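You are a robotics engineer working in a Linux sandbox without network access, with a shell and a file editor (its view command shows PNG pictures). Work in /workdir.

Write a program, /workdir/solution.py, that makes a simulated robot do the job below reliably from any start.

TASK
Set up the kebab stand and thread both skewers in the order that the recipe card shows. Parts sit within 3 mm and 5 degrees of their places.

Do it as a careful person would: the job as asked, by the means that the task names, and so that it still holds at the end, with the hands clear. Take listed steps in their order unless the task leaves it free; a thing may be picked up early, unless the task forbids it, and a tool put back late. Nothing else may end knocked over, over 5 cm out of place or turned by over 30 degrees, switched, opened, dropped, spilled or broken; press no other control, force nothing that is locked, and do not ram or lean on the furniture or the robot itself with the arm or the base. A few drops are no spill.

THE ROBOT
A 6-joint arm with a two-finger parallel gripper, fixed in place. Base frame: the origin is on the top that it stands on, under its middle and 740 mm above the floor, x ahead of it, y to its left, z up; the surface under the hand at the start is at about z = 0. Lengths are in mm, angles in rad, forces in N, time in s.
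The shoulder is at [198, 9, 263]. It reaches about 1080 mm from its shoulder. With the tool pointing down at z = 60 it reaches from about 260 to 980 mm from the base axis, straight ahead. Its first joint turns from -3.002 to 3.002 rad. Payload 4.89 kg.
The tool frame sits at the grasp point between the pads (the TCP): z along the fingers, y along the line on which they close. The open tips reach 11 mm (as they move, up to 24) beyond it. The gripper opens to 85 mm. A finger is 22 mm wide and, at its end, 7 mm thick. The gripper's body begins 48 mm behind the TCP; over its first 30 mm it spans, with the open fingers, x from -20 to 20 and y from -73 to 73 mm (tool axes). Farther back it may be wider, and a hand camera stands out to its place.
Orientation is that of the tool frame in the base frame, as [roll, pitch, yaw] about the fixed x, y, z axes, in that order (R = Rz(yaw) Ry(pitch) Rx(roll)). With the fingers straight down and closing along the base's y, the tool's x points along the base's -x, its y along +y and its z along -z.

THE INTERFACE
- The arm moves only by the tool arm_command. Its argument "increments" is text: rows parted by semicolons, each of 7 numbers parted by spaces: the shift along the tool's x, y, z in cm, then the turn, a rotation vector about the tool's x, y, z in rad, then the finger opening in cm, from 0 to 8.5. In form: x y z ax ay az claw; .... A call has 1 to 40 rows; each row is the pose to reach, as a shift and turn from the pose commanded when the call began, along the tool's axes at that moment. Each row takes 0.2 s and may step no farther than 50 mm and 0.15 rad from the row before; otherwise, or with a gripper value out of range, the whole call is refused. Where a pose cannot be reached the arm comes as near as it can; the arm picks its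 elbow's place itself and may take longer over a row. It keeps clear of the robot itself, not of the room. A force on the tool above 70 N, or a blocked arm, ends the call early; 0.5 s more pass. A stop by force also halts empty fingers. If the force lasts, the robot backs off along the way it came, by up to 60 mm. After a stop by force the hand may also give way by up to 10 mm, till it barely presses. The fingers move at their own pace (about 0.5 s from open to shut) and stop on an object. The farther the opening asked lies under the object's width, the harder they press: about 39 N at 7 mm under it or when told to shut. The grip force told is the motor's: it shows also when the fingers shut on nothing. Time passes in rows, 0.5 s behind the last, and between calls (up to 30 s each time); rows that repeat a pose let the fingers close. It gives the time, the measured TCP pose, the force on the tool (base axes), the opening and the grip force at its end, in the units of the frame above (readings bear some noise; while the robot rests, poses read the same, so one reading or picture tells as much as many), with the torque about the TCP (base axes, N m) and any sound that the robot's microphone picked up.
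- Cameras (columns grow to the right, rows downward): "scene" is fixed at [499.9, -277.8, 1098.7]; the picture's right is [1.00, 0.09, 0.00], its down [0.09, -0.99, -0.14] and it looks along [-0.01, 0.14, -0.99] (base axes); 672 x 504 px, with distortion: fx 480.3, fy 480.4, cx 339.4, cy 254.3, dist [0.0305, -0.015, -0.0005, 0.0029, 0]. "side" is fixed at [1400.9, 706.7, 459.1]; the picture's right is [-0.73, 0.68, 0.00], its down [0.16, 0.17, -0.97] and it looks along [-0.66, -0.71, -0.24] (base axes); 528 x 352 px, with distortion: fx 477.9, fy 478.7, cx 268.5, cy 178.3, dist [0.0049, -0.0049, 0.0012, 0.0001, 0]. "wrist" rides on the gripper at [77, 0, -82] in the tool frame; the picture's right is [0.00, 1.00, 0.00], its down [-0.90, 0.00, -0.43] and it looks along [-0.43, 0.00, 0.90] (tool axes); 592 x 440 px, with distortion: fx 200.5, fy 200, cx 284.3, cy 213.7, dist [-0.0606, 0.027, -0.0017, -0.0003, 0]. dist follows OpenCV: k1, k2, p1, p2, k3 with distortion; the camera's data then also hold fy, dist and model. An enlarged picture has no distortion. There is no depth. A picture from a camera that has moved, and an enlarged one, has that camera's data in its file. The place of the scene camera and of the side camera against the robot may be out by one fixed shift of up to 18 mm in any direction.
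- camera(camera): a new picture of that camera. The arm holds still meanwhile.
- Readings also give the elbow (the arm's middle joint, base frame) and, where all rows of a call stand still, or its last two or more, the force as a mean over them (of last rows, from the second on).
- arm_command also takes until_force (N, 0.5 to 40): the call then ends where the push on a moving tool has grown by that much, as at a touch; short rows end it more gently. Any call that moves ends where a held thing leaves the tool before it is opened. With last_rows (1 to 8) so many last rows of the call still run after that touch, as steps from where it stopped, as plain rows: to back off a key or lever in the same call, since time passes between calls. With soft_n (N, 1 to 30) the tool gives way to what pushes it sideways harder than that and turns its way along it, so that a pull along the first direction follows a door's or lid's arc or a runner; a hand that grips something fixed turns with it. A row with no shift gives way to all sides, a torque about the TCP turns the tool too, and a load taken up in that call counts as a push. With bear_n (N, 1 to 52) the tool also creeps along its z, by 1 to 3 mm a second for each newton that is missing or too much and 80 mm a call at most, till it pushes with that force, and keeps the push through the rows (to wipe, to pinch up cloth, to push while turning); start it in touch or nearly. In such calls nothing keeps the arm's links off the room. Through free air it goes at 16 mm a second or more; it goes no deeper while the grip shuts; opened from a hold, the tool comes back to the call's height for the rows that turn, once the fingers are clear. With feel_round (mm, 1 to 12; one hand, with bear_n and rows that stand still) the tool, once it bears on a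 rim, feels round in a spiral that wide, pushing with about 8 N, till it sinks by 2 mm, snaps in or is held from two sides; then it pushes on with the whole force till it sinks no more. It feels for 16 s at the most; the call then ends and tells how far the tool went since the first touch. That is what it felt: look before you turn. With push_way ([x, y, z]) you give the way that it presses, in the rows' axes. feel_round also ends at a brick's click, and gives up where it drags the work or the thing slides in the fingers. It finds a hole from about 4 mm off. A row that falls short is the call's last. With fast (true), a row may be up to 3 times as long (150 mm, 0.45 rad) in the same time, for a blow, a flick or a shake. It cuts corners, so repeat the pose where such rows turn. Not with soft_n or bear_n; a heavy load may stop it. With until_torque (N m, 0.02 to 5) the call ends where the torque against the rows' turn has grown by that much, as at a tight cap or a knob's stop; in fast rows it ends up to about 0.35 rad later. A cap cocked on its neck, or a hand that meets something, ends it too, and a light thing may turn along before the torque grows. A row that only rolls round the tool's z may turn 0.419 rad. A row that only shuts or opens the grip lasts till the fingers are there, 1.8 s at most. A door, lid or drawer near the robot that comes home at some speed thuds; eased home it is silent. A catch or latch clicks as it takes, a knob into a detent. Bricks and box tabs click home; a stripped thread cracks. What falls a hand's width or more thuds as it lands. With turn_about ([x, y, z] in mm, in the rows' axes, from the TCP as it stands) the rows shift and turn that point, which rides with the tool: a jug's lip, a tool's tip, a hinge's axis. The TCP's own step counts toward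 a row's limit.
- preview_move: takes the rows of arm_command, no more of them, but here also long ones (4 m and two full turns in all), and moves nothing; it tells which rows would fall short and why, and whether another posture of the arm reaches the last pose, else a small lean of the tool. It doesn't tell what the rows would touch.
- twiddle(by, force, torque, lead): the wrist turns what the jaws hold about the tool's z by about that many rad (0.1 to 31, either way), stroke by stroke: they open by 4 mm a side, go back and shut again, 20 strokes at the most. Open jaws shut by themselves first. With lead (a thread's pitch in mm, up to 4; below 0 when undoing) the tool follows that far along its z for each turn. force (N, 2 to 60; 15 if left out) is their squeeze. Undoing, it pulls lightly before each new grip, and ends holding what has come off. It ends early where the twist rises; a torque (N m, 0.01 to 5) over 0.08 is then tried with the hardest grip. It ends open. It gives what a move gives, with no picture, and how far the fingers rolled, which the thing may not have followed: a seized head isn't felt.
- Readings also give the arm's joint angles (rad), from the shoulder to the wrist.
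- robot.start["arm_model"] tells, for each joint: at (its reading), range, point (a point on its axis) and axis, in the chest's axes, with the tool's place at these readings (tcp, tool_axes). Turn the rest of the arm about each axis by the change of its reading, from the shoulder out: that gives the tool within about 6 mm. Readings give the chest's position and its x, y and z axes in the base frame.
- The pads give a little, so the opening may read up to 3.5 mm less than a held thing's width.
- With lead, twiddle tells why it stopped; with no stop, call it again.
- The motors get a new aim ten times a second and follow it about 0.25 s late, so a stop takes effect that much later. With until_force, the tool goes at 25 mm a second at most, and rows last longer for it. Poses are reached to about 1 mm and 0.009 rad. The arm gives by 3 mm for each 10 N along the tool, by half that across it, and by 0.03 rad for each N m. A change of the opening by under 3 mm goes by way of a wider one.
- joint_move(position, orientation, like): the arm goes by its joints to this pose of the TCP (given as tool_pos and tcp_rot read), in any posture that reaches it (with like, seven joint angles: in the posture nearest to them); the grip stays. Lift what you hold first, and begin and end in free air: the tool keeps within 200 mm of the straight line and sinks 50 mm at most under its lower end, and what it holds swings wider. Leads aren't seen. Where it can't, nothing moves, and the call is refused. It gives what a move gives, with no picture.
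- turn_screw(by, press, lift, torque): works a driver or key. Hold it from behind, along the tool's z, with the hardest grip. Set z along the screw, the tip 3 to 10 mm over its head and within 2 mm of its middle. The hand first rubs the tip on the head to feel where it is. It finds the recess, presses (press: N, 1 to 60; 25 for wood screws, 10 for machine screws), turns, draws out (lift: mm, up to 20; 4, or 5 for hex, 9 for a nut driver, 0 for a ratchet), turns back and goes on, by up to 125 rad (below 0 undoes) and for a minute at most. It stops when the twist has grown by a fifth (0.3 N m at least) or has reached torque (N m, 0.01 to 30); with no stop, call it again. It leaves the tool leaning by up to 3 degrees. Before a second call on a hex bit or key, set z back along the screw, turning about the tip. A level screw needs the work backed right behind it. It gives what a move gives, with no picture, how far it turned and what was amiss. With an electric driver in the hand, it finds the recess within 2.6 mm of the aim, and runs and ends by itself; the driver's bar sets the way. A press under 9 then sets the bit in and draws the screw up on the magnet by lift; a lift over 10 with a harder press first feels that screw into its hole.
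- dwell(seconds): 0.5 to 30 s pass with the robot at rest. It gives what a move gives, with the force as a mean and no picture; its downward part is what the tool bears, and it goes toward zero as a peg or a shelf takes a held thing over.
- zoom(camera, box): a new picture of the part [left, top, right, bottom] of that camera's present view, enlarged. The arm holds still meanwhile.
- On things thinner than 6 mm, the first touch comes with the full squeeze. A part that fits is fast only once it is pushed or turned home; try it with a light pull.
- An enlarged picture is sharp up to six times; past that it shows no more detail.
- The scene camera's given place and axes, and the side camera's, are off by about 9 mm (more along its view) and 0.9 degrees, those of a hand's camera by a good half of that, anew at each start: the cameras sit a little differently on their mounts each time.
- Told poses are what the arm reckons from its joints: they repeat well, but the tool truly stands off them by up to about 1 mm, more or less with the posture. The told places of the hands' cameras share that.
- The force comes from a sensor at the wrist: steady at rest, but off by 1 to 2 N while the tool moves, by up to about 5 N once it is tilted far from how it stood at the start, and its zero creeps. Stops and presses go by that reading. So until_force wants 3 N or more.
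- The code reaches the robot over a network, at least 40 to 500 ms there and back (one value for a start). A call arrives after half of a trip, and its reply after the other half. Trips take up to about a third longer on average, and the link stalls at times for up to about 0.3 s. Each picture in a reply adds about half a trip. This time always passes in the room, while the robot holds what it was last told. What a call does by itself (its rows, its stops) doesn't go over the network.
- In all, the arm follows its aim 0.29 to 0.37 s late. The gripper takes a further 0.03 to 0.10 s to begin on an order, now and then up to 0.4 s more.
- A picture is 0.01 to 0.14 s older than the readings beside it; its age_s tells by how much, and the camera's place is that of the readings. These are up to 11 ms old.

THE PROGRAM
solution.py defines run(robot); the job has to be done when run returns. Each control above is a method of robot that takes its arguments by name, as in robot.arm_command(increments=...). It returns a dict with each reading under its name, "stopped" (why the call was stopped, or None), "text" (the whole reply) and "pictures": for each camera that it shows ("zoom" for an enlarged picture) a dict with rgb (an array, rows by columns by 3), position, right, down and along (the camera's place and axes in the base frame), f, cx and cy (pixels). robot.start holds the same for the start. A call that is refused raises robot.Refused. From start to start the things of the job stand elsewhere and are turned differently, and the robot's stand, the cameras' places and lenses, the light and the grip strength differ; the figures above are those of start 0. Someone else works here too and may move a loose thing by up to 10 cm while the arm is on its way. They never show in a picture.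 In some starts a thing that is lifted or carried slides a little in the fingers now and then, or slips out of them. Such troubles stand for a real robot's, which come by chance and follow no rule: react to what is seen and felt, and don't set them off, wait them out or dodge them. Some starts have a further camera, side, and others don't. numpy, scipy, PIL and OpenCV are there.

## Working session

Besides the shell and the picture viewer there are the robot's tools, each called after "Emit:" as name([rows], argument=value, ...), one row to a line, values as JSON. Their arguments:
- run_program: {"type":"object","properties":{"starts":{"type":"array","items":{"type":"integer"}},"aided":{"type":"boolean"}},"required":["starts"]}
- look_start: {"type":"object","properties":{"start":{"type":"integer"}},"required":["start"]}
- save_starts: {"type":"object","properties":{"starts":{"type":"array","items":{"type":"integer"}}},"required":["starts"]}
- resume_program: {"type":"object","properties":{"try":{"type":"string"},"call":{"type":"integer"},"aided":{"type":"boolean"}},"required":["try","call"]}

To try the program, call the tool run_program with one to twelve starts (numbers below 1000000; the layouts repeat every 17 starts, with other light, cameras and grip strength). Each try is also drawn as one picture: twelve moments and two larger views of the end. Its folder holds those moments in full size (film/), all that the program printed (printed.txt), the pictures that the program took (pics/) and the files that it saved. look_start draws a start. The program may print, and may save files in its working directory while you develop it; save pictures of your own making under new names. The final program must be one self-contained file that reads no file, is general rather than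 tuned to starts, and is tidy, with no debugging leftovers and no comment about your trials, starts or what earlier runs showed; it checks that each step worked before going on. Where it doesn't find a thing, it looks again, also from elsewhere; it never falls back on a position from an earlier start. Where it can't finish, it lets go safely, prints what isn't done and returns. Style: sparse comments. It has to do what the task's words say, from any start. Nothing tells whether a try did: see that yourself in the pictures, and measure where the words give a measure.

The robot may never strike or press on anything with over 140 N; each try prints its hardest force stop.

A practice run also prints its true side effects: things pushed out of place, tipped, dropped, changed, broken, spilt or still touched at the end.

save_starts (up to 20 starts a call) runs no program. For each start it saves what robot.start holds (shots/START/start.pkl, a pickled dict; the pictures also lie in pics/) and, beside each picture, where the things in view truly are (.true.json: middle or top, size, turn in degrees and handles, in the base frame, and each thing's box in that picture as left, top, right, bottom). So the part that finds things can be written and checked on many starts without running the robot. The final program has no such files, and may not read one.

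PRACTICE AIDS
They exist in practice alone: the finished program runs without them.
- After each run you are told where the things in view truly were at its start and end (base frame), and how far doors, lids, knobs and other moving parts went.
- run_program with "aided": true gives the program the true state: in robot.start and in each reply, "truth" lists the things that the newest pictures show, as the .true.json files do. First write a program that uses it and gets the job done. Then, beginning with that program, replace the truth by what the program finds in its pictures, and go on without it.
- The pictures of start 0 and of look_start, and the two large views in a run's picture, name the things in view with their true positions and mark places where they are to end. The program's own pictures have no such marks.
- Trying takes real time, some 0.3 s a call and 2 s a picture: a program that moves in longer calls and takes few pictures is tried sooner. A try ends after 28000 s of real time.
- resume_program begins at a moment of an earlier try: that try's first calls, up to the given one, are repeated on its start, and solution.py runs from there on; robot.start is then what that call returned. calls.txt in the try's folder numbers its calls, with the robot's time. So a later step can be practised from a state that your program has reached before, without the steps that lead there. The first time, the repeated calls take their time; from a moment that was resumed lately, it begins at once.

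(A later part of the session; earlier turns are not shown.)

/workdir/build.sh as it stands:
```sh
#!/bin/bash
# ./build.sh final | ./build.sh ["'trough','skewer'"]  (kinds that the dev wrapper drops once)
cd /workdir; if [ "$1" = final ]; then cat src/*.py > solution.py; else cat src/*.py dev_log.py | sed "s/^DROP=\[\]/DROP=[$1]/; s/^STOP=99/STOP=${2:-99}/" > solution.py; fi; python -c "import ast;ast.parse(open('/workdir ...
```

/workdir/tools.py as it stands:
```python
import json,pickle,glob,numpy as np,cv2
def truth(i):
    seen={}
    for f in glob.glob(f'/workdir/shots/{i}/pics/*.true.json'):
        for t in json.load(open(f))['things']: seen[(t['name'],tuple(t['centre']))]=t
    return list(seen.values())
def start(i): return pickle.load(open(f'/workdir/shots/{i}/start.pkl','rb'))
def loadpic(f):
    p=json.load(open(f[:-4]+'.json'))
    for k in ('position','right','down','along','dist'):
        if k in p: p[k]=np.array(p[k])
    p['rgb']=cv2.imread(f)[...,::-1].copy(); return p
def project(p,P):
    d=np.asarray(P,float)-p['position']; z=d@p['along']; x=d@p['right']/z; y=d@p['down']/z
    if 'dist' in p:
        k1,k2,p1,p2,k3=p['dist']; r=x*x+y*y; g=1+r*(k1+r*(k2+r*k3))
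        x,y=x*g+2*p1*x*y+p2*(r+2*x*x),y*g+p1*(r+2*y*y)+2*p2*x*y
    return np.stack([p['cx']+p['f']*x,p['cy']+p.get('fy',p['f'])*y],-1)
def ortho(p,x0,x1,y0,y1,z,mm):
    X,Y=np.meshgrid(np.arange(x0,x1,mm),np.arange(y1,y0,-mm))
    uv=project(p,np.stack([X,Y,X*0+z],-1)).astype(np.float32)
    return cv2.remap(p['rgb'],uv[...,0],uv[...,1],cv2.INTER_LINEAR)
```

```bash
cd /workdir; cat src/g_find.py src/gs_stray.py; cat dev_log.py
```

```text
# ---------------------------------------------------------------- finding by colour

# Ranges of log green, log red/green and log blue/green, less those of the table.
COLOURS = {
    'table': ((-1.0, 0.45), (-0.09, 0.06), (-0.07, 0.15)),
    'iron': ((-2.5, -0.25), (-0.28, -0.09), (0.14, 0.42)),
    'steel': ((-0.4, 1.5), (-0.27, -0.11), (0.15, 0.42)),
    'grey': ((-1.5, 1.5), (-0.28, -0.07), (0.11, 0.42)),
    'paper': ((-1.5, 1.2), (-0.23, -0.09), (0.14, 0.36)),
    'white': ((0.1, 1.2), (-0.21, -0.1), (0.17, 0.34)),
    'holder': ((-1.1, 0.4), (-0.02, 0.18), (-0.4, -0.05)),
    'potato': ((-1.0, 0.7), (-0.05, 0.16), (-0.45, -0.08)),
    'shallot': ((-1.6, 1.0), (-0.115, 0.5), (0.22, 0.8)),
    'zucchini': ((-1.8, 1.2), (-0.9, -0.11), (-0.9, 0.12)),
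    'tomato': ((-2.2, 0.8), (0.25, 1.6), (-0.5, 0.3)),
}


def sides(x, y, z):
    return ([grid(np.linspace(-0.8 * x, 0.8 * x, 7), (end,), (z,)) for end in (-y, y)]
            + [grid((end,), np.linspace(-0.7 * y, 0.7 * y, 5), (z,)) for end in (-x, x)])


def slab(colour, x, y, z, margin, share=0.9):
    inside = np.vstack(sides(x - margin, y - margin, z) + sides(x / 2, y / 2, z))
    outside = sides(x + 2 * margin, y + 2 * margin, z / 2)
    return ([(colour, inside[end * inside[:, 0] >= 0], share) for end in (1, -1)]
            + [('not ' + colour, side, 0.8) for side in outside] + [('ground', np.vstack(outside), 0.6)])


def on_card(xs, ys):
    return apply(CARD_FACE, grid(xs, ys, (0,)))


# For each kind: the search's step, the turns to try, and which colour what share of some points should show.
PATTERNS = {
    'board': (12, range(0, 180, 5), slab('white', 140, 85, BOARD_TOP, 12)),
    'card': (16, range(0, 360, 5), [
        *[('paper', on_card(end * np.linspace(20, 195, 6), (16, 35)), 0.9) for end in (1, -1)],
        *[('paper', on_card((end * 150, end * 195), np.linspace(20, 260, 7)), 0.85) for end in (1, -1)],
        *[('ground', grid(end * np.linspace(20, 200, 5), (-20,), (0,)), 0.7) for end in (1, -1)],
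        *[('ground', grid((end * 232, end * 250), (-10, 10, 30), (0,)), 0.75) for end in (1, -1)],
        ('print', on_card(np.linspace(-170, 170, 6), np.linspace(40, 200, 4)), 0.7)]),
    'stand': (10, range(0, 180, 6), slab('iron', 100, 50, STAND_TOP, 10)),
    'holder': (4, range(0, 180, 5), [('holder', grid((-62, -15, 0, 15, 62), (-16, 0, 16), (0,)) + HOLDER_TOP * UP, 0.5)]
               + [('grey', ring(7, HOLDER_TOP + DISC, 8, x), 0.85) for x in (-40, 40)]
               + [('not grey', ring(19, HOLDER_TOP, 12, x), 0.8) for x in (-40, 40)]),
    'trough': (7, range(0, 180, 5), slab('steel', 90, 29, 11, 8, 0.85)),
    'skewer': (3, (0,), [('grey', np.vstack([ring(5, DISC, 6), ring(9, DISC, 10)]), 0.8), ('holder', ring(19, 0, 16), 0.65)]),
    **{kind: (4, (0,), [(kind, np.vstack([ring(0.17 * size[0], 3, 6), ring(0.36 * size[0], 3, 12)]), 0.85),
                        ('not ' + kind, ring(0.5 * size[0] + 11, 0, 16), 0.85), ('ground', ring(45, -12, 16), 0.55)])
       for kind, size in FOODS.items()},
}
LEVEL = {'skewer': HOLDER_TOP, **{kind: size[1] / 2 for kind, size in FOODS.items()}}


def table_colour(view, middle):
    points = middle + grid(np.arange(-350, 350, 10), np.arange(-350, 350, 10), (0,))
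    colours = sample(view.colour, view.project(points[view.shows(points)]))
    colours = colours[colours[:, 1] - colours[:, 2] > np.percentile(colours[:, 1] - colours[:, 2], 60)]
    colour = np.median(colours, 0)
    for spread in (0.1, 0.05):
        colour = np.median(colours[np.linalg.norm(colours[:, 1:] - colour[1:], axis=1) < spread], 0)
    return colour


def likeness(colour, name):
    low, high = np.array(COLOURS[name]).T
    return np.clip(0.5 + (np.minimum(colour - low, high - colour) / [0.2, 0.05, 0.05]).min(-1), 0, 1)


def has_colour(view, table, kind, pose):
    """The share of a piece's middle that shows its colour."""
    across = along_axis(pose[:3, 3], view.pose[:3, 3] - pose[:3, 3])
    points = apply(across, np.vstack([ring(r, 0, 16) for r in (6, 9, 12)]))
    return likeness(sample(view.colour, view.project(points)) - table, kind).mean()


class Search:
    """Looks for the things' patterns of colour in one view, taken at half its size."""

    def __init__(self, view, table):
        self.view, self.eye = view, view.pose[:3, 3]
        pixels = np.dstack(np.meshgrid(*[np.arange(1, n, 2) for n in view.size]))
        self.colour = sample(view.colour, pixels) - table
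        self.rays = unit(np.dstack([(pixels - view.centre) / view.f, np.ones(pixels.shape[:2])])) @ view.pose[:3, :3].T
        self.far = (self.eye + 2000 * self.rays).reshape(-1, 3)
        self.open = view.shows(self.far).reshape(pixels.shape[:2])
        self.covers = {}

    def account_for(self, thing):
        """Keeps a large thing that is known from being taken for another."""
        covered = thing.solids()[0].hides(self.far, self.eye).reshape(self.open.shape)
        self.covers[thing.kind] = ndimage.binary_dilation(covered, iterations=2)

    def layer(self, name):
        if name.startswith('not '):
            return 1 - self.layer(name[4:])
        if name == 'ground':
            return np.max([likeness(self.colour, 'table'), *self.covers.values()], 0)
        if name == 'print':
            return np.minimum((ndimage.grey_closing(self.colour[..., 0], 9) - ndimage.minimum_filter(self.colour[..., 0], 9)) / 0.4, 1)
        layer = likeness(self.colour, name)
        for kind in {'card', {'steel': 'board', 'paper': 'board', 'potato': 'holder'}.get(name)} & set(self.covers):
            layer[self.covers[kind]] = 0
        return layer

    def find(self, kind, reach):
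        """Places that match, the best first: (score, pose)."""
        step, turns, groups = PATTERNS[kind]
        level = LEVEL.get(kind, 0.0)
        layers = {name: cv2.merge([np.pad(layer * self.open, 1).astype(np.float32) for layer in (self.layer(name), 1.0)])
                  for name in {group[0] for group in groups}}
        rays = self.rays[(layers[groups[0][0]][1:-1, 1:-1, 0] > 0.6) & (self.rays[..., 2] < -0.4)]
        far = (level + groups[0][1][:, 2].min() - self.eye[2]) / rays[:, 2]
        places = np.unique(np.round((self.eye[:2] + far[:, None] * rays[:, :2])[far < reach] / step), axis=0) * step
        places = np.column_stack([places, np.full(len(places), level)])
        scores = np.ones((len(turns), len(places)))
        for score, angle in zip(scores, turns):
            if kind == 'card':
                score *= unit(self.eye - places) @ (turn(z=angle * DEG) @ CARD_FACE)[:3, 2] > 0.15
            for name, points, share in sorted(groups, key=lambda group: len(group[1])):
                alive = score > 0.2
                pixels = self.view.project(places[alive, None] + apply(turn(z=angle * DEG), points))
                shown, known = sample(layers[name], pixels / 2 + 0.5).mean(1).T
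                lack = np.maximum(share * known - shown, 0) / 0.3
                score[alive] *= np.exp(-lack * (1 + lack) / 2) * (0.7 + 0.27 * known + 0.03 * shown)
        found, best = [], scores.max(0, initial=0)
        while best.max(initial=0) > 0.2 and len(found) < 4:
            k = best.argmax()
            near = np.linalg.norm(places - places[k], axis=1)
            top = (near < 3 * step) & (best > 0.98 * best[k])
            found.append((best[k], shift(*places[top].mean(0)) @ turn(z=turns[scores[:, k].argmax()] * DEG)))
            best[near < 7 * step] = 0
        return found


# ---------------------------------------------------------------- finding a skewer that has fallen

def on_edges(view, pixels, normals):
    """How well an edge runs through each pixel, from 0 to 1."""
    normals = np.broadcast_to(normals, pixels.shape).reshape(-1, 2)
    offsets, strengths = edges(view, pixels.reshape(-1, 2), normals, np.zeros(len(normals), bool), 2)
    return (strengths * np.exp(-0.5 * (offsets / 1.5) ** 2)).max(1).reshape(pixels.shape[:-1])


def on_strips(view, pixels, far):
    """How well each row of pixels runs between two edges that are as far apart as a rod's."""
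    normals = unit(pixels[:, -1:] - pixels[:, :1])[..., ::-1] * [1, -1]
    return np.sqrt(np.prod([on_edges(view, pixels + side * view.f / far * normals, normals) for side in (2.5, -2.5)], 0))


def strips(view, far):
    """The middle lines of narrow strips in a view, each as two rays."""
    green, red, blue = cv2.split(view.colour)
    layers = [np.clip(128 + gain * (layer - np.median(layer)), 0, 255) for gain, layer in ((90, green), (200, blue - red))]
    found = [cv2.createLineSegmentDetector().detect(layer.astype(np.uint8))[0] for layer in layers]
    ends = np.vstack([np.zeros((1, 1, 4))] + [lines for lines in found if lines is not None]).reshape(-1, 2, 2)
    ends = ends[np.argsort(-np.linalg.norm(ends[:, 1] - ends[:, 0], axis=1))[:250]]
    across = unit(ends[:, 1:] - ends[:, :1])[..., ::-1] * [1, -1] * 2.5 * view.f / far
    ends = np.vstack([ends + across, ends - across])
    ends = ends[np.argsort(-on_strips(view, np.linspace(ends[:, 0], ends[:, 1], 8, axis=1), far).mean(1))[:100]]
    return np.dstack([(ends - view.centre) / view.f, np.ones(ends.shape[:2])]) @ view.pose[:3, :3].T


def room_at(points, solids):
    return np.min([points[..., 2]] + [solid.distance(points) for solid in solids], 0)


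def rod_lines(views, middle, solids):
    """Poses in the middle of what looks like a free rod in all views, the likeliest first."""
    def support(points):
        shown = [on_strips(view, view.project(points), np.linalg.norm(points - view.pose[:3, 3], axis=2, keepdims=True))
                 for view in views]
        return np.mean(shown, 0) * np.clip(room_at(points, solids) / 5, 0, 1)

    seen, ends = [(view.pose[:3, 3], strips(view, np.linalg.norm(view.pose[:3, 3] - middle))) for view in views], []
    for (eye, rays), (other_eye, other_rays) in itertools.combinations(seen, 2):
        planes = np.cross(other_rays[:, 0], other_rays[:, 1])
        far = (planes @ (other_eye - eye))[:, None, None] / (np.einsum('pk,sek->pse', planes, rays) + 1e-12)
        ends.append((eye + far[..., None] * rays).reshape(-1, 2, 3))
    ends = np.vstack(ends)
    ends = ends[(np.abs(ends - middle - 80 * UP) < [250, 250, 80]).all((1, 2))]
    ends = ends[np.linalg.norm(ends[:, 1] - ends[:, 0], axis=1) < TIP + FOOT]
    if not len(ends):
        return []
    ends = ends[np.argsort(-support(np.linspace(ends[:, 0], ends[:, 1], 4, axis=1)).mean(1))[:300]]
    axes = unit(ends[:, 1] - ends[:, 0])
    points = ends.mean(1)[:, None] + np.arange(-128, 129, 4)[:, None] * axes[:, None]
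    windows = ndimage.uniform_filter1d(support(points), 35, mode='constant')
    lines = []
    for k in np.argsort(-windows.max(1)):
        pose = along_axis(points[k, windows[k].argmax()], axes[k])
        if all(np.abs(apply(np.linalg.inv(other) @ pose, [-50 * UP, 50 * UP])[:, :2]).max() > 4 for other in lines):
            lines.append(pose)
    return lines


def fit_along(views, pose, others):
    """The best fit of a skewer along the pose's z, either way round."""
    pivots = [pose @ turn(flip) @ shift(z=along) for flip in (0, np.pi) for along in range(-32, 33, 8)]
    fits = [Fit(views, 'skewer', pivot @ shift(z=(FOOT - TIP) / 2), (1.5, 1.5, 3, 0.02, 0.02, 0.001), others, pivot)
            for pivot in pivots]
    return max(fits, key=lambda fit: fit.score)


import pickle, time, sys, traceback
KIND={'iron kebab stand':'stand','drip trough':'trough','steel skewer':'skewer','baby potato':'potato','shallot chunk':'shallot','zucchini round':'zucchini','cherry tomato':'tomato','skewer holder':'holder','kebab recipe card':'card','white prep board':'board'}
np.set_printoptions(precision=1,suppress=True,linewidth=200)
DROP=[]
STOP=99
class Tap:
    def __init__(s,robot): s.robot=robot; s.start=robot.start; s.log=[]; s.truth=[]; s.n=0; s.Refused=robot.Refused
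    def __getattr__(s,name):
        f=getattr(s.robot,name)
        def call(**k):
            rows=k.get('increments','').split(';')
            if name=='arm_command' and JOB.arm.load and JOB.arm.load.kind in DROP and sys._getframe(2).f_code.co_name=='travel' and len(rows)>5:
                DROP.remove(JOB.arm.load.kind); rng=np.random.default_rng(int(s.start['pictures']['wrist']['rgb'].sum())+s.n); j=int(rng.integers(1,len(rows)+1))
                last=rows[j-1].split(); f(increments=';'.join(rows[:j]+[' '.join(last[:6]+['%.2f'%min(8.5,WIDTH[JOB.arm.load.kind]/10+2)])]*3))
                r=f(increments='0 0 0 0 0 0 %s;0 0 0 0 0 0 %s'%(last[6],last[6])); s.n+=2; r['stopped']='DEV: the held thing left'; JOB.arm.width=r['gripper_width']; r['grip_force']=0
                print('   dev drop',JOB.arm.load.kind,'row',j,'of',len(rows),'at',np.array(r['tool_pos'])); return r
            r=f(**k); s.n+=1
            if r.get('truth'): s.truth=r['truth']
            if r.get('stopped') and not ('left' in r['stopped'] and not JOB.arm.load): (trace if 'as much as' in r['stopped'] else print)('   #%d stop:'%s.n,r['stopped'][:70],r.get('gripper_width'),r.get('grip_force'),r.get('contact_force'))
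            if name=='preview_move' and 'short' in r['text']: print('   preview:',r['text'][:120])
            for l in r.get('text','').split('\n'):
                if 'heard' in l: print('   #%d'%s.n,l)
            if name in('camera','zoom'):
                a=JOB.arm; p=dict(list(r['pictures'].values())[0]); p['rgb']=cv2.imencode('.png',p['rgb'][...,::-1])[1]
                s.log.append(dict(n=s.n,label=sys._getframe(2+(sys._getframe(2).f_code.co_name=='close_up')).f_code.co_name,camera=k['camera'],pic=p,truth=r.get('truth'),pose=a.pose.copy(),q=a.q.copy(),width=a.width,load=a.load and a.load.kind,hold=None if a.hold is None else a.hold.copy(),things=[(t.kind,t.pose.copy(),t.doubt,t.seat) for t in a.things],C=JOB.eyes.correction.copy(),tables=dict(JOB.eyes.tables)))
            return r
        return call
LAST=[]
_print=print
def trace(*a,**k):
    with open('trace.txt','a') as f: _print(*a,file=f)
def print(*a,**k): _print(*a,**k); trace(*a)
def _wrap_fit():
    global fit_piece, fit_about
    init=Fit.__init__; fp=fit_piece
    def i2(s,*a,**k): init(s,*a,**k); LAST.append((s,a[1],a[2]))
    def f2(*a):
        f=fp(*a); LAST.append((f,a[1],a[2])); return f
    fa=fit_about
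    def f3(*a):
        f=fa(*a); prev=[l for l in LAST if getattr(l[0],'about',0)]; f.about=1
        LAST.append(prev[0] if prev and f.score<=prev[0][0].score+0.1 else (f,a[1],a[2])); return f
    Fit.__init__=i2; fit_piece=f2; fit_about=f3
_wrap_fit()
def _err(kind,pose):
    kind=kind.replace('fallen','skewer')
    c=[(np.array(t['centre'],float)-(pose@[0,0,{'stand':18,'trough':8.5,'skewer':50.5}.get(kind,0),1])[:3],t['tilt']) for t in TAP.truth if KIND[t['name']]==kind]
    return 'err %s tilt %s'%min(c,key=lambda e:np.linalg.norm(e[0])) if c else ''
def _trace(name):
    m=getattr(Eyes,name)
    def w(s,*a,**k):
        del LAST[:]; r=m(s,*a,**k); f,kind,p0=LAST[-1]; del LAST[:]
        if TAP.log: TAP.log[-1]['fit']=(kind,p0.copy(),f.pose.copy(),f.score)
        (print if not r or f.score<0.55 or lean(f.pose)>(8 if name!='inspect' else 35)*DEG or np.linalg.norm((f.pose-p0)[:3,3])>(4 if name!='inspect' else 15) else trace)(' #%d %s %s %s %.2f/%d moved %s lean %.0f %s'%(TAP.n,name,kind,'ok' if r else 'FAIL',f.score,f.count,(f.pose-p0)[:3,3],lean(f.pose)/DEG,_err(kind,f.pose)),'grip %.1f %.1fN'%(s.arm.width,s.arm.squeeze) if name=='inspect_load' else '')
        return r
    setattr(Eyes,name,w)
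for _n in('inspect','inspect_load','inspect_stand','sits'): _trace(_n)
_rc=Eyes.read_card
def _rc2(s):
    print('cal',step_between(np.eye(4),s.correction)*[1,1,1,57,57,57]) if 0 else trace('#%d things:'%TAP.n,' '.join('%s/%d'%(t.kind[:2],t.doubt) for t in s.things),'C',step_between(np.eye(4),s.correction)*[1,1,1,57,57,57]); r=_rc(s); (trace if r==list(FOODS) else print)(r); return r
Eyes.read_card=_rc2
_fill=Job.fill
def _fill2(s,seat):
    if 11-len(s.open)>=STOP: raise Trouble('dev stop')
    return _fill(s,seat)
Job.fill=_fill2
_ff=fit_along
def fit_along(views,pose,others):
    f=_ff(views,pose,others); del LAST[:]
    trace(' #%d fallen %d views %.2f/%d lean %.0f z %.0f %s'%(TAP.n,len(views),f.score,f.count,lean(f.pose)/DEG,f.pose[2,3],_err('skewer',f.pose))); return f
_nf=Eyes.note_fallen
def _nf2(s,m):
    TAP.log[-1]['middle']=m.copy(); n=len(s.things); _nf(s,m); t=s.things[-1]
    print(' #%d note_fallen'%TAP.n,'lean %.0f z %.0f %s'%(lean(t.pose)/DEG,t.place[2],_err('skewer',t.pose)) if len(s.things)>n else 'nothing')
    if STOP==2.5: raise KeyboardInterrupt
Eyes.note_fallen=_nf2
_ji=Job.__init__
def _ji2(s,robot):
    global JOB; JOB=s; _ji(s,robot)
Job.__init__=_ji2
_run=run
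def run(robot):
    global TAP; TAP=Tap(robot); t0=time.time()
    try: _run(TAP)
    except KeyboardInterrupt: pass
    except Exception: traceback.print_exc(file=sys.stdout)
    finally:
        pickle.dump(TAP.log,open('log.pkl','wb')); print('real %d calls %d'%(time.time()-t0,TAP.n))
```

```bash
cd /workdir; cat src/h_eyes.py
```

```text
# ---------------------------------------------------------------- looking

AHEAD, ASIDE = unit(np.array([(-0.2, 0, 1), (0, 0.8, 1)]))
COUNT = {kind: 2 if kind in LEVEL else 1 for kind in PATTERNS}
SURE, GOOD = 30.0, 0.45
EXTENT = {
    'stand': grid((-100, 100), (-50, 50), (0, STAND_TOP)), 'trough': grid((-90, 90), (-29, 29), (0, 17)),
    'holder': grid((-75, 75), (-25, 25), (HOLDER_TOP,)), 'board': grid((-140, 140), (-85, 85), (0,)),
    'card': on_card((-210, 210), (0, 297)), 'skewer': grid((-13, 13), (-13, 13), (0, 60)),
    **{kind: grid((-16, 16), (-16, 16), (-10, 10)) for kind in FOODS},
}


def resting(across, turned=0.002):
    """The doubt of a thing that rests on something level."""
    return across, across, 0.4, 0.003, 0.003, turned


class Eyes:
    """Keeps the list of things up to date from pictures."""

    def __init__(self, robot, arm):
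        self.robot, self.arm, self.things = robot, arm, arm.things
        self.correction, self.doubts, self.tables, self.pairs = np.eye(4), {'scene': 35.0, 'wrist': 8.0}, {}, []
        self.wide = View(robot.start['pictures']['wrist'], self.correction, [])
        self.mount = np.linalg.inv(arm.pose) @ self.wide.told
        scene = camera_pose(robot.start['pictures']['scene'])
        self.middle = scene[:3, 3] - scene[:3, 2] * scene[2, 3] / scene[2, 2]

    def loose(self, kind):
        things = [thing for thing in self.things if thing.kind == kind and thing.seat is None and thing is not self.arm.load]
        return sorted(things, key=lambda thing: thing.doubt)

    @property
    def stand(self):
        return self.loose('stand')[0]

    @property
    def begun(self):
        return any(thing.seat is not None for thing in self.things)

    def picture(self, camera='wrist'):
        if camera == 'scene':
            return View(self.robot.camera(camera=camera)['pictures'][camera], np.eye(4), self.arm.solids())
        return self._view(self.robot.camera(camera=camera), camera, self.arm.solids())

    def _view(self, reply, name, in_the_way):
        view = View(reply['pictures'][name], self.correction, in_the_way)
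        self.pairs.append((self.arm.pose, view.told))
        return view

    def close_up(self, thing, margin):
        extent = grid((-13, 13), (-13, 13), (-FOOT, TIP)) if thing.fallen else EXTENT[thing.kind]
        return self.zoom(apply(thing.pose, extent)[:, None] + margin * grid((-1, 1), (-1, 1), (0,)))

    def zoom(self, points):
        """The part of the hand camera's view that holds these points."""
        pixels = self.wide.project(points.reshape(-1, 3), self.arm.pose @ self.mount @ self.correction)
        low, high = np.clip([pixels.min(0), pixels.max(0)], 0, self.wide.size)
        half = np.clip(((high - low + 8) / self.wide.size).max(), 1 / 6, 1) * self.wide.size / 2
        middle = np.clip((low + high) / 2, half, self.wide.size - half)
        box = [int(round(value)) for value in np.r_[middle - half, middle + half]]
        return self._view(self.robot.zoom(camera='wrist', box=box), 'zoom', hand_solids(self.arm.pose, self.arm.width))

    def in_front(self, thing):
        return [solid for other in self.things if other is not thing and other.kind in WIDTH for solid in other.solids()]

    def go_and_see(self, point, distance, sight=-UP, roll=None):
        """Brings the camera to where it sees the point along about this line of sight."""
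        arm = self.arm
        turns = np.array([turn(z=side * DEG) @ turn(y=tilt * DEG) @ turn(z=(spin - side) * DEG) @ DOWN
                          for tilt in (0, 15, 30, 45) for side in range(0, 360 if tilt else 1, 30)
                          for spin in range(0, 360, 20)])
        lines = turns[:, :3, :3] @ (ASIDE if arm.load and arm.load.kind == 'trough' else AHEAD)
        turns[:, :3, 3] = point - distance * lines - turns[:, :3, :3] @ self.mount[:3, 3]
        q = arm.kin.joints(turns)
        own, room = arm.gauge(arm.opening, arm.load and (arm.load.kind, arm.hold))(q)
        cost = np.arccos(np.clip(lines @ sight, -1, 1)) / 0.15 + np.linalg.norm((q - arm.q) * LEVER, axis=1) / 250
        if roll is not None:
            cost += 6 * np.abs(q[:, 5] - roll)
        usable = np.flatnonzero((own > 20) & (room > 45))
        for k in usable[np.argsort(cost[usable])][:40:13]:
            try:
                return arm.travel(turns[k], effort=150)
            except NoWay:
                continue
        raise NoWay('no place to look from')

    def level(self, place):
        """The height of what a piece at this place lies on."""
        bases = [thing.solids()[0] for thing in self.things if thing.kind in FLAT and thing is not self.arm.load]
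        return max([base.top for base in bases if base.distance(np.r_[place[:2], base.top - 1]) < 0], default=0.0)

    def _sightings(self, search, kind, camera):
        view, eye = search.view, search.eye
        for score, pose in search.find(kind, 2200 if camera == 'scene' else 900):
            if kind in FOODS:
                pose[:3, 3] += (eye - pose[:3, 3]) * self.level(pose[:3, 3]) / (eye[2] - pose[2, 3])
            elif kind != 'skewer' and camera == 'wrist' and score > 0.55:
                step = PATTERNS[kind][0]
                fit = Fit(view, kind, pose, (step, step, 1, 0.01, 0.003, 0.06))
                score, pose = min(score + 0.1, fit.score + 0.25, 1), levelled(fit.pose)
            far = np.linalg.norm(pose[:3, 3] - eye)
            slant = far / (eye[2] - pose[2, 3])
            yield score, Thing(kind, pose, self.doubts[camera] + 0.012 * far * slant + 10 * (slant - 1) + 50 * (1 - score))

    def note(self, view, camera='wrist', keep=None):
        """Adds what a whole view shows to the list of things, and strikes out what has gone."""
        taken = [thing for thing in self.things if thing.seat is not None or thing is self.arm.load]
        view.in_the_way += [solid for thing in taken if thing.kind != 'trough' or thing.seat is None for solid in thing.solids()]
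        if camera not in self.tables:
            self.tables[camera] = table_colour(view, self.middle)
        search = Search(view, self.tables[camera])
        for kind in COUNT:
            unseen = self.loose(kind)
            for score, new in list(self._sightings(search, kind, camera))[:1 if COUNT[kind] == 1 else None]:
                old = min(unseen, key=lambda thing: apart(thing.pose, new.pose)[0], default=None)
                same = old is not None and close(old.pose, new.pose, old.doubt + new.doubt + 4)
                if same:
                    unseen.remove(old)
                if score < 0.65:
                    continue
                if not same and (old is None or COUNT[kind] > 1):
                    self.things.append(new)
                elif new.doubt < (old.doubt if same else SURE):
                    old.pose, old.doubt = new.pose, new.doubt
            for thing in unseen * (camera == 'wrist' and kind in LEVEL):
                around = thing.place + ring(25 + thing.doubt, 0, 8)
                sight = thing.place - search.eye
                if thing is not keep and not thing.fallen and -600 < sight[2] < -np.hypot(*sight[:2]) and view.shows(around, self.in_front(thing)).all():
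                    thing.doubt += SURE
            room = COUNT[kind] - sum(thing.kind == kind for thing in taken)
            for rank, thing in enumerate([thing for thing in self.loose(kind) if thing is not keep or keep not in unseen]):
                if thing is not keep and (rank >= room or thing.doubt > 2.5 * SURE):
                    self.things.remove(thing)
            if kind not in LEVEL and self.loose(kind) and self.loose(kind)[0].doubt < SURE + self.doubts[camera]:
                search.account_for(self.loose(kind)[0])

    def note_fallen(self, middle):
        """Looks from three sides for a skewer that lies or leans about this place."""
        views, middle = [], middle * [1, 1, 0]
        for sight in unit(ring(0.45, -1, 3)):
            try:
                self.go_and_see(middle, 380, sight)
            except NoWay:
                continue
            views.append(self.zoom(middle + ring(150, 20, 8)))
        known = [thing for thing in self.things if thing.doubt < SURE]
        solids = [solid for thing in known for solid in thing.solids()]
        others = [solid for thing in known if thing.kind != 'trough' and thing.kind in WIDTH for solid in thing.solids()]
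        fits = [fit_along(views, pose, others) for pose in rod_lines(views, middle, solids)[:8]] if len(views) > 1 else []
        for fit in sorted(fits, key=lambda fit: -fit.evidence):
            free = np.median(room_at(apply(fit.pose, np.outer(np.arange(0, TIP, 8), UP)), solids)) > 5
            listed = any(thing.kind == 'skewer' and close(fit.pose, thing.pose, 10 + thing.doubt) for thing in known)
            if fit.evidence > 110 and free and not listed:
                return self.things.append(Thing('skewer', fit.pose, 2.0, True))

    def count(self, kind):
        return sum(thing.doubt < SURE for thing in self.loose(kind))

    def search(self, wanted, stops, middle=None):
        """Looks from one place after another until so many things of each kind are known."""
        middle = self.middle if middle is None else middle * [1, 1, 0]
        places, followed = [middle, *(middle + ring(240, 0, 6)[[0, 2, 4, 1, 3, 5]])], []
        for _ in range(stops):
            lacking = [kind for kind, count in wanted.items() if self.count(kind) < count]
            hints = [thing for kind in lacking for thing in self.loose(kind) if thing.doubt >= SURE and thing not in followed]
            if not lacking or not hints + places:
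                break
            followed += hints[:1]
            self.arm.opening = self.arm.opening if self.arm.load else 85.0
            place = hints[0].place * [1, 1, 0] if hints else places.pop(0)
            try:
                self.go_and_see(place, 450)
            except NoWay:
                continue
            self.note(self.picture())
            if self.begun and self.count('skewer') < wanted.get('skewer', 0):
                self.note_fallen(place)

    def find(self, kind, count=1, near=None):
        """Sees to it that so many loose things of this kind are known; gives the surest."""
        self.search({kind: count}, 2, near)
        if self.count(kind) < count:
            self.note(self.picture('scene'), 'scene')
            self.search({kind: count}, 10, near)
        if len(self.loose(kind)) < count:
            raise Trouble(f'a {kind} is nowhere to be seen')
        return self.loose(kind)[0]

    def survey(self):
        arm = self.arm
        self.note(View(self.robot.start['pictures']['scene'], np.eye(4), arm.solids()), 'scene')
        self.middle = np.median([thing.place * [1, 1, 0] for thing in self.things] or [self.middle], 0)
        arm.slide(shift(z=max(380 - arm.pose[2, 3], 1)) @ arm.pose, 35)
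        for roll in (-1.5, 0.3):
            self.go_and_see(self.middle, 480, roll=roll)
            self.note(self.picture())
        self.find('card')
        self.calibrate()
        self.align()
        self.search(COUNT, 6)

    def align(self):
        """Takes out the level offset between the told places of the tool and of its camera."""
        rows = np.vstack([np.hstack([tool[:3, :3], np.eye(3, 2)]) for tool, _ in self.pairs])
        gaps = np.concatenate([(camera - tool)[:3, 3] for tool, camera in self.pairs])
        self.arm.offset[:2] = np.linalg.lstsq(rows, gaps, rcond=None)[0][3:]

    def calibrate(self):
        """Finds how the hand camera truly sits, from views of the stand from all sides and from close above."""
        groups, views = [], []
        for k in range(10):
            stand = self.find('stand')
            sight = unit(np.array([0.5 * np.cos(2.4 * k), 0.5 * np.sin(2.4 * k), -1]))
            self.go_and_see(stand.place, (330, 260)[k % 2], sight, (2.3, 0.8, -0.8, -2.3)[k % 4])
            fit = Fit(self.close_up(stand, 20), 'stand', stand.pose, (10, 10, 6, 0.015, 0.015, 0.04), self.in_front(stand))
            if k % 2 == 0 or fit.score < 0.6:
                views.append(self.picture())
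                self.note(views[-1])
            groups += [[fit]] * int(fit.score > 0.6)
            if len(groups) >= 4 and self._adopt(groups[-4:]):
                break
        else:
            raise Trouble('the hand camera could not be gauged on the stand')
        self.doubts['wrist'] = 0.0
        for view in views:
            view.pose = view.told @ self.correction
            self.note(view)
        for _ in range(2):
            rolled = list(self._rolled_fits())
            if rolled and self._adopt(groups[-4:] + [rolled]):
                return
            self.regain_stand()
            groups = []

    def _adopt(self, groups):
        correction, pose, miss = hand_eye(groups)
        if miss < 1.2:
            self.correction, self.stand.pose, self.stand.doubt = correction, levelled(pose, pose[2, 3]), 1.0
        return miss < 1.2

    def _rolled_fits(self):
        """Fits of the stand from close above, between which only the last joint turns."""
        arm, stand = self.arm, self.stand
        poses = np.array([shift(*stand.place + 80 * UP) @ DOWN @ turn(z=spin * DEG) for spin in range(0, 360, 10)])
        q = arm.kin.joints(poses)
        own, room = arm.gauge(arm.opening)(q)
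        usable = np.flatnonzero((own > 20) & (room > 15))
        for roll in (-2.1, 0, 2.1) if len(usable) else ():
            try:
                arm.travel(poses[usable[np.abs(q[usable, 5] - roll).argmin()]], effort=150)
            except NoWay:
                continue
            fit = Fit(self.close_up(stand, 5), 'stand', stand.pose, (2, 2, 2, 0.005, 0.005, 0.01), self.in_front(stand))
            if fit.score > 0.6:
                yield fit

    def read_card(self):
        """The kinds of food in the order of the steps that show them."""
        for side in (0, 0.5, -0.5):
            card = self.find('card')
            face = card.pose @ CARD_FACE
            self.go_and_see(apply(face, [(0, 140, 0)])[0], 420, unit(side * face[:3, 0] - face[:3, 2] - 0.7 * UP))
            view = self.close_up(card, 25)
            fit = Fit(view, 'card', card.pose, (12, 12, 1, 0.01, 0.002, 0.05))
            badge = np.arange(-12, 13)
            badges = [apply(fit.pose, on_card(badge - 76 + 133.3 * (k % 3), badge + 257 - 86.7 * (k // 3))) for k in range(9)]
            colours = sample(view.colour, view.project(np.array(badges))) - self.tables['wrist']
            amounts = np.array([likeness(colours, kind).sum(1) for kind in FOODS])
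            kinds, steps = linear_sum_assignment(amounts, maximize=True)
            if fit.score > GOOD and amounts[kinds, steps].min() > 35:
                card.pose, card.doubt = fit.pose, 4.0
                return [list(FOODS)[k] for k in np.argsort(steps)]
            self.note(self.picture())
        raise Trouble('the card could not be read')

    def proves(self, fit, kind):
        coloured = kind not in FOODS or has_colour(fit.view, self.tables['wrist'], kind, fit.pose) > 0.4
        return fit.score > (GOOD if coloured else 0.75)

    def inspect(self, thing, across):
        """Measures a loose thing from close by; tells whether it is there."""
        kind, pose = thing.kind, thing.pose
        view, others = self.close_up(thing, 10 + 2 * across), self.in_front(thing)
        if kind in FOODS:
            fit = fit_piece(view, kind, pose, resting(across), others, shift(*thing.place))
        elif thing.fallen:
            fit = Fit(view, kind, pose, resting(across, across / 100), others, shift(*apply(pose, [50 * UP])[0]))
        else:
            fit = fit_about(view, kind, pose, resting(across, across / 100), others, pose)
            if kind == 'trough' and fit.score < 0.7:
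                askew = fit_about(view, kind, pose, (across, across, 2 * across, 0.1, 0.06, across / 100), others, pose)
                fit = askew if askew.score > fit.score + 0.1 else fit
        if not self.proves(fit, kind):
            return False
        thing.pose, thing.doubt = fit.pose @ turn(np.pi * (kind in FOODS and fit.pose[2, 2] < 0)), 2.0
        return True

    def inspect_load(self):
        """Measures how the held thing sits in the fingers; tells whether it is there."""
        arm, thing = self.arm, self.arm.load
        view, pivot = self.close_up(thing, 12), arm.pose.copy()
        if thing.kind in FOODS:
            pivot[:3, 3] = thing.place
            fit = fit_piece(view, thing.kind, thing.pose, (3, 0.7, 3, 0.03, 0.04, 0.03), (), pivot)
        else:
            fits = [fit_about(view, thing.kind, thing.pose, (1.5 * k, 0.5, 1.5 * k, 0.004, 0.02 * k, 0.005), (), pivot)
                    for k in (1, 5)]
            fit = fits[int(fits[1].score > fits[0].score + 0.1)]
        if fit.score > GOOD:
            arm.hold, thing.pose = np.linalg.inv(arm.pose) @ fit.pose, fit.pose
        return fit.score > GOOD

    def inspect_stand(self, across=1.5):
        """Measures the stand anew; tells whether it is there."""
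        stand = self.stand
        view = self.close_up(stand, 5 + 2 * across)
        fit = Fit(view, 'stand', levelled(stand.pose), resting(across, across / 150), self.in_front(stand))
        if fit.score > GOOD:
            stand.pose, stand.doubt = fit.pose, 1.0
            for thing in self.things:
                if thing.seat is not None:
                    thing.pose = stand.pose @ thing.seat
        return fit.score > GOOD

    def regain_stand(self):
        for distance in (300, 400, 400):
            self.go_and_see(self.find('stand').place, distance)
            self.note(self.picture())
            if self.inspect_stand(5):
                return
            self.stand.doubt += SURE * (distance > 300)
        raise Trouble('the stand is not to be seen')

    def sits(self, thing):
        """Tells whether the thing is in its seat, if need be by looking from both sides."""
        for side in (0, 1, -1):
            if side:
                self.go_and_see(thing.place, 300, self.stand.pose[:3, :3] @ unit(np.array([0, side, -1.0])))
            others = [solid for other in self.things if other.kind in WIDTH and other is not thing
                      and other.place[2] > thing.place[2] for solid in other.solids()]
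            fit = Fit(self.close_up(thing, 12), thing.kind, thing.pose, (1.5, 1.5, 1, 0.02, 0.02, 0.01), others)
            if self.proves(fit, thing.kind) and close(fit.pose, thing.pose, 4, 6 * DEG):
                return True
        return False
```

```bash
cd /workdir; cat src/i_job.py; cat sumrun.sh
```

```text
# ---------------------------------------------------------------- the job

PINCH = 9.0


class Seat:
    """A place on the stand, with the heights over it where a thing enters and where it is let go."""

    def __init__(self, kind, x, z):
        self.kind, self.pose = kind, shift(x, 0, z)
        if kind in FOODS:
            self.entry, self.release = SOCKET_TOP + TIP + FOODS[kind][1] / 2 - z, max(SOCKET_TOP + TIP - 50 - z, 6.0)
        else:
            self.entry, self.release = SOCKET_TOP - STAND_TOP if kind == 'trough' else FOOT, 0.0
        self.rise = self.entry - self.release + 12


def seats(order):
    places = [Seat('trough', 0, STAND_TOP)] + [Seat('skewer', x, SOCKET_TOP) for x in SOCKETS]
    level = SOCKET_TOP + DISC
    for kind in order:
        places += [Seat(kind, x, level + FOODS[kind][1] / 2) for x in SOCKETS]
        level += FOODS[kind][1]
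    return places


class Job:
    def __init__(self, robot):
        self.arm = Arm(robot, [])
        self.eyes = Eyes(robot, self.arm)
        self.open = seats(FOODS)
        self.origin = self.lost = None

    def do(self):
        self.eyes.survey()
        self.open = seats(self.eyes.read_card())
        while self.open:
            self.fill(self.open[0])
            self.open.pop(0)

    def fill(self, seat):
        regrip = False
        for attempt in range(10):
            try:
                if regrip:
                    self.set_down()
                if self.lost is not None and self.recover(seat):
                    return
                if not self.arm.load:
                    self.take(seat)
                return self.put(seat)
            except Trouble as trouble:
                print(f'{seat.kind}: {trouble}')
                regrip = self.still_held() and (attempt % 3 == 2 or isinstance(trouble, NoWay))
        raise Trouble(f'gave up on the {seat.kind}')

    def still_held(self):
        arm = self.arm
        if arm.load and not arm.holding():
            self.part_with(WIDTH[arm.load.kind] + 12, HOVER)
        return bool(arm.load)

    def part_with(self, opening, height):
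        """Opens the fingers and rises; where the thing is then remains to be seen."""
        arm = self.arm
        arm.things.remove(arm.load)
        arm.load, self.lost = None, arm.load.place
        arm.grip(opening)
        self.rise(height)

    def recover(self, seat):
        """Looks for what was lost; tells whether it has ended in its seat."""
        eyes = self.eyes
        if np.linalg.norm((self.lost - self.goal(seat)[:3, 3])[:2]) < 150:
            eyes.regain_stand()
            if self.confirm(seat):
                return True
        if seat.kind == 'skewer':
            eyes.note_fallen(self.lost)
        eyes.find(seat.kind, sum(other.kind == seat.kind for other in self.open), self.lost)
        self.lost = None
        return False

    def confirm(self, seat):
        """Tells whether the seat is filled, and if so lists the thing in it."""
        thing = Thing(seat.kind, self.eyes.stand.pose @ seat.pose)
        thing.seat = seat.pose
        self.arm.things.append(thing)
        if self.eyes.sits(thing):
            self.lost = None
            return True
        self.arm.things.remove(thing)
        return False

    def goal(self, seat):
        return self.eyes.stand.pose @ seat.pose @ shift(z=seat.release)

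    def rise(self, height):
        self.arm.slide(shift(z=height) @ self.arm.pose)

    def approach(self, pose):
        try:
            self.arm.travel(pose)
        except NoWay:
            self.arm.shunned.append(self.arm.kin.joints(pose)[0])
            raise

    def take(self, seat):
        arm, eyes = self.arm, self.eyes
        eyes.find(seat.kind)
        thing = min(eyes.loose(seat.kind), key=lambda thing: thing.doubt / 8 - 50 * thing.fallen
                    + min(choose_grip(arm, thing, self.goal(seat), seat.rise).cost, 99))
        for look in range(4):
            _, pose, opening = choose_grip(arm, thing, self.goal(seat), seat.rise)
            if pose is None and look:
                raise NoWay('no room to take it')
            if pose is None:
                eyes.go_and_see(thing.place, 240)
            elif look and close(arm.pose, shift(z=HOVER) @ pose, 30, 0.5):
                break
            else:
                arm.opening = opening
                self.approach(shift(z=HOVER) @ pose)
            eyes.note(eyes.picture(), keep=thing)
            if not eyes.inspect(thing, min(2 + thing.doubt / 3, 10)):
                arm.things.remove(thing)
                if thing.kind == 'skewer':
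                    eyes.note_fallen(thing.place)
                raise Trouble('it is not where it was')
        arm.opening, self.origin = opening, thing.pose
        arm.slide(shift(z=HOVER - 20) @ pose)
        try:
            self.grasp(thing, pose)
        except Trouble:
            if arm.load:
                self.part_with(opening, HOVER)
            else:
                arm.grip(opening)
                arm.slide(shift(z=HOVER) @ pose)
                arm.shunned.append(arm.q)
            raise

    def grasp(self, thing, pose):
        """Goes down to the thing, shuts the fingers on it and lifts it."""
        arm, eyes = self.arm, self.eyes
        arm.slide(pose, 8, force=8)
        if not close(arm.pose, pose, 4) or not eyes.inspect(thing, 1.5) or not close(thing.pose, self.origin, 4):
            raise Trouble('it is not between the fingers')
        if thing.kind in FOODS:
            arm.pinch(WIDTH[thing.kind], PINCH)
        else:
            arm.grip(WIDTH[thing.kind] + 2)
            arm.grip(WIDTH[thing.kind] - 10)
        if abs(arm.width - WIDTH[thing.kind] + 1) > min(4.5, WIDTH[thing.kind] / 2) or arm.squeeze < PINCH / 2:
            raise Trouble('the fingers did not get it')
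        arm.load, arm.hold = thing, np.linalg.inv(arm.pose) @ thing.pose
        arm.hold[1, 3] = 0
        self.rise(50)
        if not arm.filled or not eyes.inspect_load() or thing.place[2] < self.origin[2, 3] + 38:
            arm.slide(pose, 8, force=4)
            raise Trouble('it did not come up with the fingers')

    def put(self, seat):
        arm, eyes, thing = self.arm, self.eyes, self.arm.load
        regained = False
        for look in range(4):
            _, end, opening = stance(arm, thing.kind, self.goal(seat), arm.hold, seat.rise)
            if end is None:
                raise NoWay('no room to set it in this grip')
            if look and close(arm.pose, shift(z=seat.rise) @ end, 6, 0.2):
                break
            self.approach(shift(z=seat.rise) @ end)
            if not eyes.inspect_load():
                raise Trouble('it does not show in the fingers')
            if not eyes.inspect_stand() and not regained:
                eyes.regain_stand()
                regained = True
        else:
            raise Trouble('it does not come to rest over its place')
        arm.slide(shift(z=seat.rise - 8) @ end)
        arm.slide(shift(z=-3 * (seat.release == 0)) @ end, 5, force=5)
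        if thing.kind not in FOODS and arm.pose[2, 3] - end[2, 3] > 5:
            arm.feel_round(4)
        if arm.pose[2, 3] - end[2, 3] > max(5, (seat.rise - 36) * (thing.kind in FOODS)):
            arm.slide(shift(z=seat.rise) @ end, 8)
            eyes.regain_stand()
            raise Trouble('it did not go on')
        self.part_with(opening, max(HOVER, seat.rise + 13))
        if not self.confirm(seat):
            raise Trouble('it does not sit in its place')

    def free_places(self, thing):
        """Roomy places where the thing could lie on the table, amid the other things."""
        others, middle = [other for other in self.arm.things if other is not thing], self.eyes.middle
        spots = middle + grid(np.arange(-250, 251, 25), np.arange(-250, 251, 25), (0,))
        spots = spots[Delaunay([other.place[:2] for other in others] + [(0, 0)]).find_simplex(spots[:, :2]) >= 0]
        places = np.array([shift(*spot) @ turn(z=heading * DEG) @ LYING[thing.kind] for spot in spots
                           for heading in range(0, 1 if thing.kind in FOODS else 360, 45)]).reshape(-1, 4, 4)
        points = apply(places, np.array(BALLS[thing.kind])[:, :3])
        room = np.min([solid.distance(points).min(1) for other in others for solid in other.solids()], 0)
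        cost = np.linalg.norm(places[:, :3, 3] - middle, axis=1) / 8 - np.minimum(room, 70)
        return [places[k] for k in np.argsort(cost)[:40] if room[k] > 25]

    def set_down(self):
        """Puts what the hand holds on a free spot, or back where it came from."""
        arm, thing = self.arm, self.arm.load
        for place in self.free_places(thing) * (thing.kind != 'skewer' or thing.fallen) + [self.origin]:
            _, end, opening = stance(arm, thing.kind, shift(z=4) @ place, arm.hold, 40)
            if end is not None:
                break
        else:
            place, end, opening = self.origin, self.origin @ np.linalg.inv(arm.hold), WIDTH[thing.kind] + 12
        self.approach(shift(z=40) @ end)
        arm.slide(shift(z=-6) @ end, 5, force=4)
        arm.load = None
        arm.grip(opening)
        thing.pose, thing.doubt = place, 6.0
        self.rise(HOVER)

    def finish(self):
        if self.still_held():
            self.set_down()
        self.rise(max(260 - self.arm.pose[2, 3], 1))


def run(robot):
    job = Job(robot)
    for step in (job.do, job.finish):
        try:
            step()
        except (Trouble, robot.Refused) as trouble:
            print(trouble)
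    if job.open:
        print('Not done:', ', '.join(seat.kind for seat in job.open))
#!/bin/bash
# print only notable lines of runs
for d in /workdir/runs/$1*; do echo "== $(basename $d)"; grep -v -E '^ #[0-9]+ \S+ \S+ ok 0\.[6-9]|changed by as much|^\[' $d/printed.txt | cut -c1-190 | head -${2:-25}; done
```

```bash
cd /workdir; cp -r src old/src_ctx7a; ./build.sh "'skewer'" 3; ls runs | tail -5
```

```text
1695 solution.py
026_start6
026_start7
026_start9
027_start11
027_start2
```

Emit:
run_program(starts=[11,1], aided=true)

```text
start 11: the program ran to its end; ended at 236 s after 127 calls; force stops 0; side effects: none; picture: runs/028_start11/film.png
truly, at the start (base frame, mm): iron kebab stand middle [198.0, -496.0, 18.0], turned 71.0 degrees; drip trough middle [91.0, -392.0, 9.0], turned -140.0 degrees; steel skewer middle [-11.0, -290.0, 77.0], turned 98.0 degrees; baby potato middle [389.0, -846.0, 14.0], turned -139.0 degrees; shallot chunk middle [296.0, -700.0, 22.0], turned -85.0 degrees; zucchini round middle [267.0, -875.0, 18.0], turned 113.0 degrees; cherry tomato middle [304.0, -563.0, 15.0], turned -71.0 degrees; steel skewer middle [-90.0, -300.0, 77.0], turned 98.0 degrees; baby potato middle [42.0, -579.0, 14.0], turned -40.0 degrees; shallot chunk middle [478.0, -489.0, 12.0], turned -87.0 degrees; zucchini round middle [193.0, -754.0, 20.0], turned 15.0 degrees; cherry tomato middle [98.0, -678.0, 14.0], turned 121.0 degrees; skewer holder middle [-50.0, -295.0, 13.0], turned 98.0 degrees; kebab recipe card middle [-54.0, -755.0, 133.0], turned 135.0 degrees; white prep board middle [293.0, -716.0, 5.0], turned 136.0 degrees
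truly, at the end (base frame, mm): iron kebab stand middle [198.0, -496.0, 18.0], turned 71.0 degrees; drip trough middle [199.0, -496.0, 21.0], turned -109.0 degrees; steel skewer middle [182.0, -543.0, 87.0], turned -173.0 degrees; baby potato middle [389.0, -846.0, 14.0], turned -139.0 degrees; shallot chunk middle [296.0, -700.0, 22.0], turned -85.0 degrees; zucchini round middle [267.0, -875.0, 18.0], turned 113.0 degrees; cherry tomato middle [304.0, -563.0, 15.0], turned -71.0 degrees; steel skewer middle [215.0, -448.0, 87.0], turned 149.0 degrees; baby potato middle [42.0, -579.0, 14.0], turned -40.0 degrees; shallot chunk middle [478.0, -489.0, 12.0], turned -87.0 degrees; zucchini round middle [193.0, -754.0, 20.0], turned 15.0 degrees; cherry tomato middle [98.0, -678.0, 14.0], turned 121.0 degrees; white prep board middle [293.0, -716.0, 5.0], turned 136.0 degrees; skewer holder middle [-50.0, -295.0, 13.0], turned 98.0 degrees; kebab recipe card middle [-54.0, -755.0, 133.0], turned 135.0 degrees
 #32 inspect trough FAIL 0.10/280 moved [ 0.1 -0.6  0.2] lean 0 err [53.2 55.6 -0.1] tilt 0 
trough: it is not between the fingers
 #38 inspect trough FAIL 0.28/280 moved [-7.5  4.6  0.1] lean 0 err [60.8 50.3 -0. ] tilt 0 
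trough: it is not where it was
   dev drop skewer row 4 of 13 at [  33.1 -399.9  161.6]
skewer: it slipped from the fingers
 #85 note_fallen lean 0 z 22 err [ 0.8 -0.1 -0.9] tilt 0
dev stop
Not done: potato, potato, shallot, shallot, zucchini, zucchini, tomato, tomato
real 275 calls 127

start 1: the program ran to its end; ended at 330 s after 126 calls; force stops 0; side effects: none; picture: runs/028_start1/film.png
truly, at the start (base frame, mm): iron kebab stand middle [338.0, -308.0, 18.0], turned -91.0 degrees; drip trough middle [218.0, -257.0, 9.0], turned -106.0 degrees; steel skewer middle [98.0, -374.0, 77.0], turned -168.0 degrees; baby potato middle [727.0, -106.0, 14.0], turned 36.0 degrees; shallot chunk middle [762.0, -412.0, 12.0], turned 123.0 degrees; zucchini round middle [687.0, -417.0, 20.0], turned -16.0 degrees; cherry tomato middle [438.0, -397.0, 14.0], turned 170.0 degrees; steel skewer middle [115.0, -452.0, 77.0], turned -168.0 degrees; baby potato middle [611.0, -411.0, 24.0], turned 16.0 degrees; shallot chunk middle [637.0, -266.0, 22.0], turned 125.0 degrees; zucchini round middle [460.0, -169.0, 10.0], turned 6.0 degrees; cherry tomato middle [539.0, -236.0, 24.0], turned 88.0 degrees; kebab recipe card middle [414.0, -577.0, 133.0], turned -180.0 degrees; skewer holder middle [107.0, -413.0, 13.0], turned -168.0 degrees
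truly, at the end (base frame, mm): iron kebab stand middle [337.0, -307.0, 18.0], turned -91.0 degrees; drip trough middle [337.0, -308.0, 21.0], turned -91.0 degrees; steel skewer middle [338.0, -257.0, 87.0], turned 151.0 degrees; baby potato middle [727.0, -106.0, 14.0], turned 36.0 degrees; shallot chunk middle [762.0, -412.0, 12.0], turned 123.0 degrees; zucchini round middle [687.0, -417.0, 20.0], turned -16.0 degrees; cherry tomato middle [438.0, -397.0, 14.0], turned 170.0 degrees; steel skewer middle [335.0, -357.0, 87.0], turned 104.0 degrees; baby potato middle [611.0, -411.0, 24.0], turned 16.0 degrees; shallot chunk middle [637.0, -266.0, 22.0], turned 125.0 degrees; zucchini round middle [460.0, -169.0, 10.0], turned 6.0 degrees; cherry tomato middle [539.0, -236.0, 24.0], turned 88.0 degrees; kebab recipe card middle [414.0, -577.0, 133.0], turned -180.0 degrees; skewer holder middle [107.0, -414.0, 13.0], turned -167.0 degrees; white prep board middle [611.0, -288.0, 5.0], turned -177.0 degrees
   #39 stop: stopped in row 4: it sank and bears again, or is held from two sides;  58.0 19.6 [0.0, -0.2, -1.1]
   dev drop skewer row 1 of 9 at [ 115.4 -454.   204.2]
skewer: it slipped from the fingers
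 #64 note_fallen lean 98 z 40 err [ 0.8 -0.1 -0.4] tilt 97
 #69 inspect skewer ok 0.59/132 moved [-0.1 -0.6 -0.4] lean 98 err [ 0.9  0.4 -0. ] tilt 97 
 #74 inspect skewer ok 0.59/132 moved [ 0.7 -0.  -0.2] lean 98 err [0.6 0.6 0.2] tilt 97 
 #79 inspect_load skewer ok 0.61/110 moved [ 1.  -2.5 -0.6] lean 98 err [1.5 0.  0.6] tilt 97 grip 4.8 17.7N
skewer: no room to set it in this grip
 #89 inspect skewer ok 0.64/108 moved [ 2.2  1.7 -0.2] lean 96 err [ 1.8 -3.   0. ] tilt 95 
 #92 inspect skewer ok 0.63/108 moved [-0.2 -0.6 -0.3] lean 95 err [ 2.  -2.4  0.3] tilt 95 
 #96 inspect_load skewer ok 0.73/48 moved [-0.5 -0.7 -0.2] lean 96 err [ 1.9 -0.9  1.4] tilt 95 grip 4.4 18.0N
dev stop
Not done: potato, potato, shallot, shallot, zucchini, zucchini, tomato, tomato
real 444 calls 126
```

```bash
cd /workdir; (timeout 900 python regress.py 016 017 018 > tmp/regress.out 2>&1 &) ; sleep 1; echo started
```

```text
started
```

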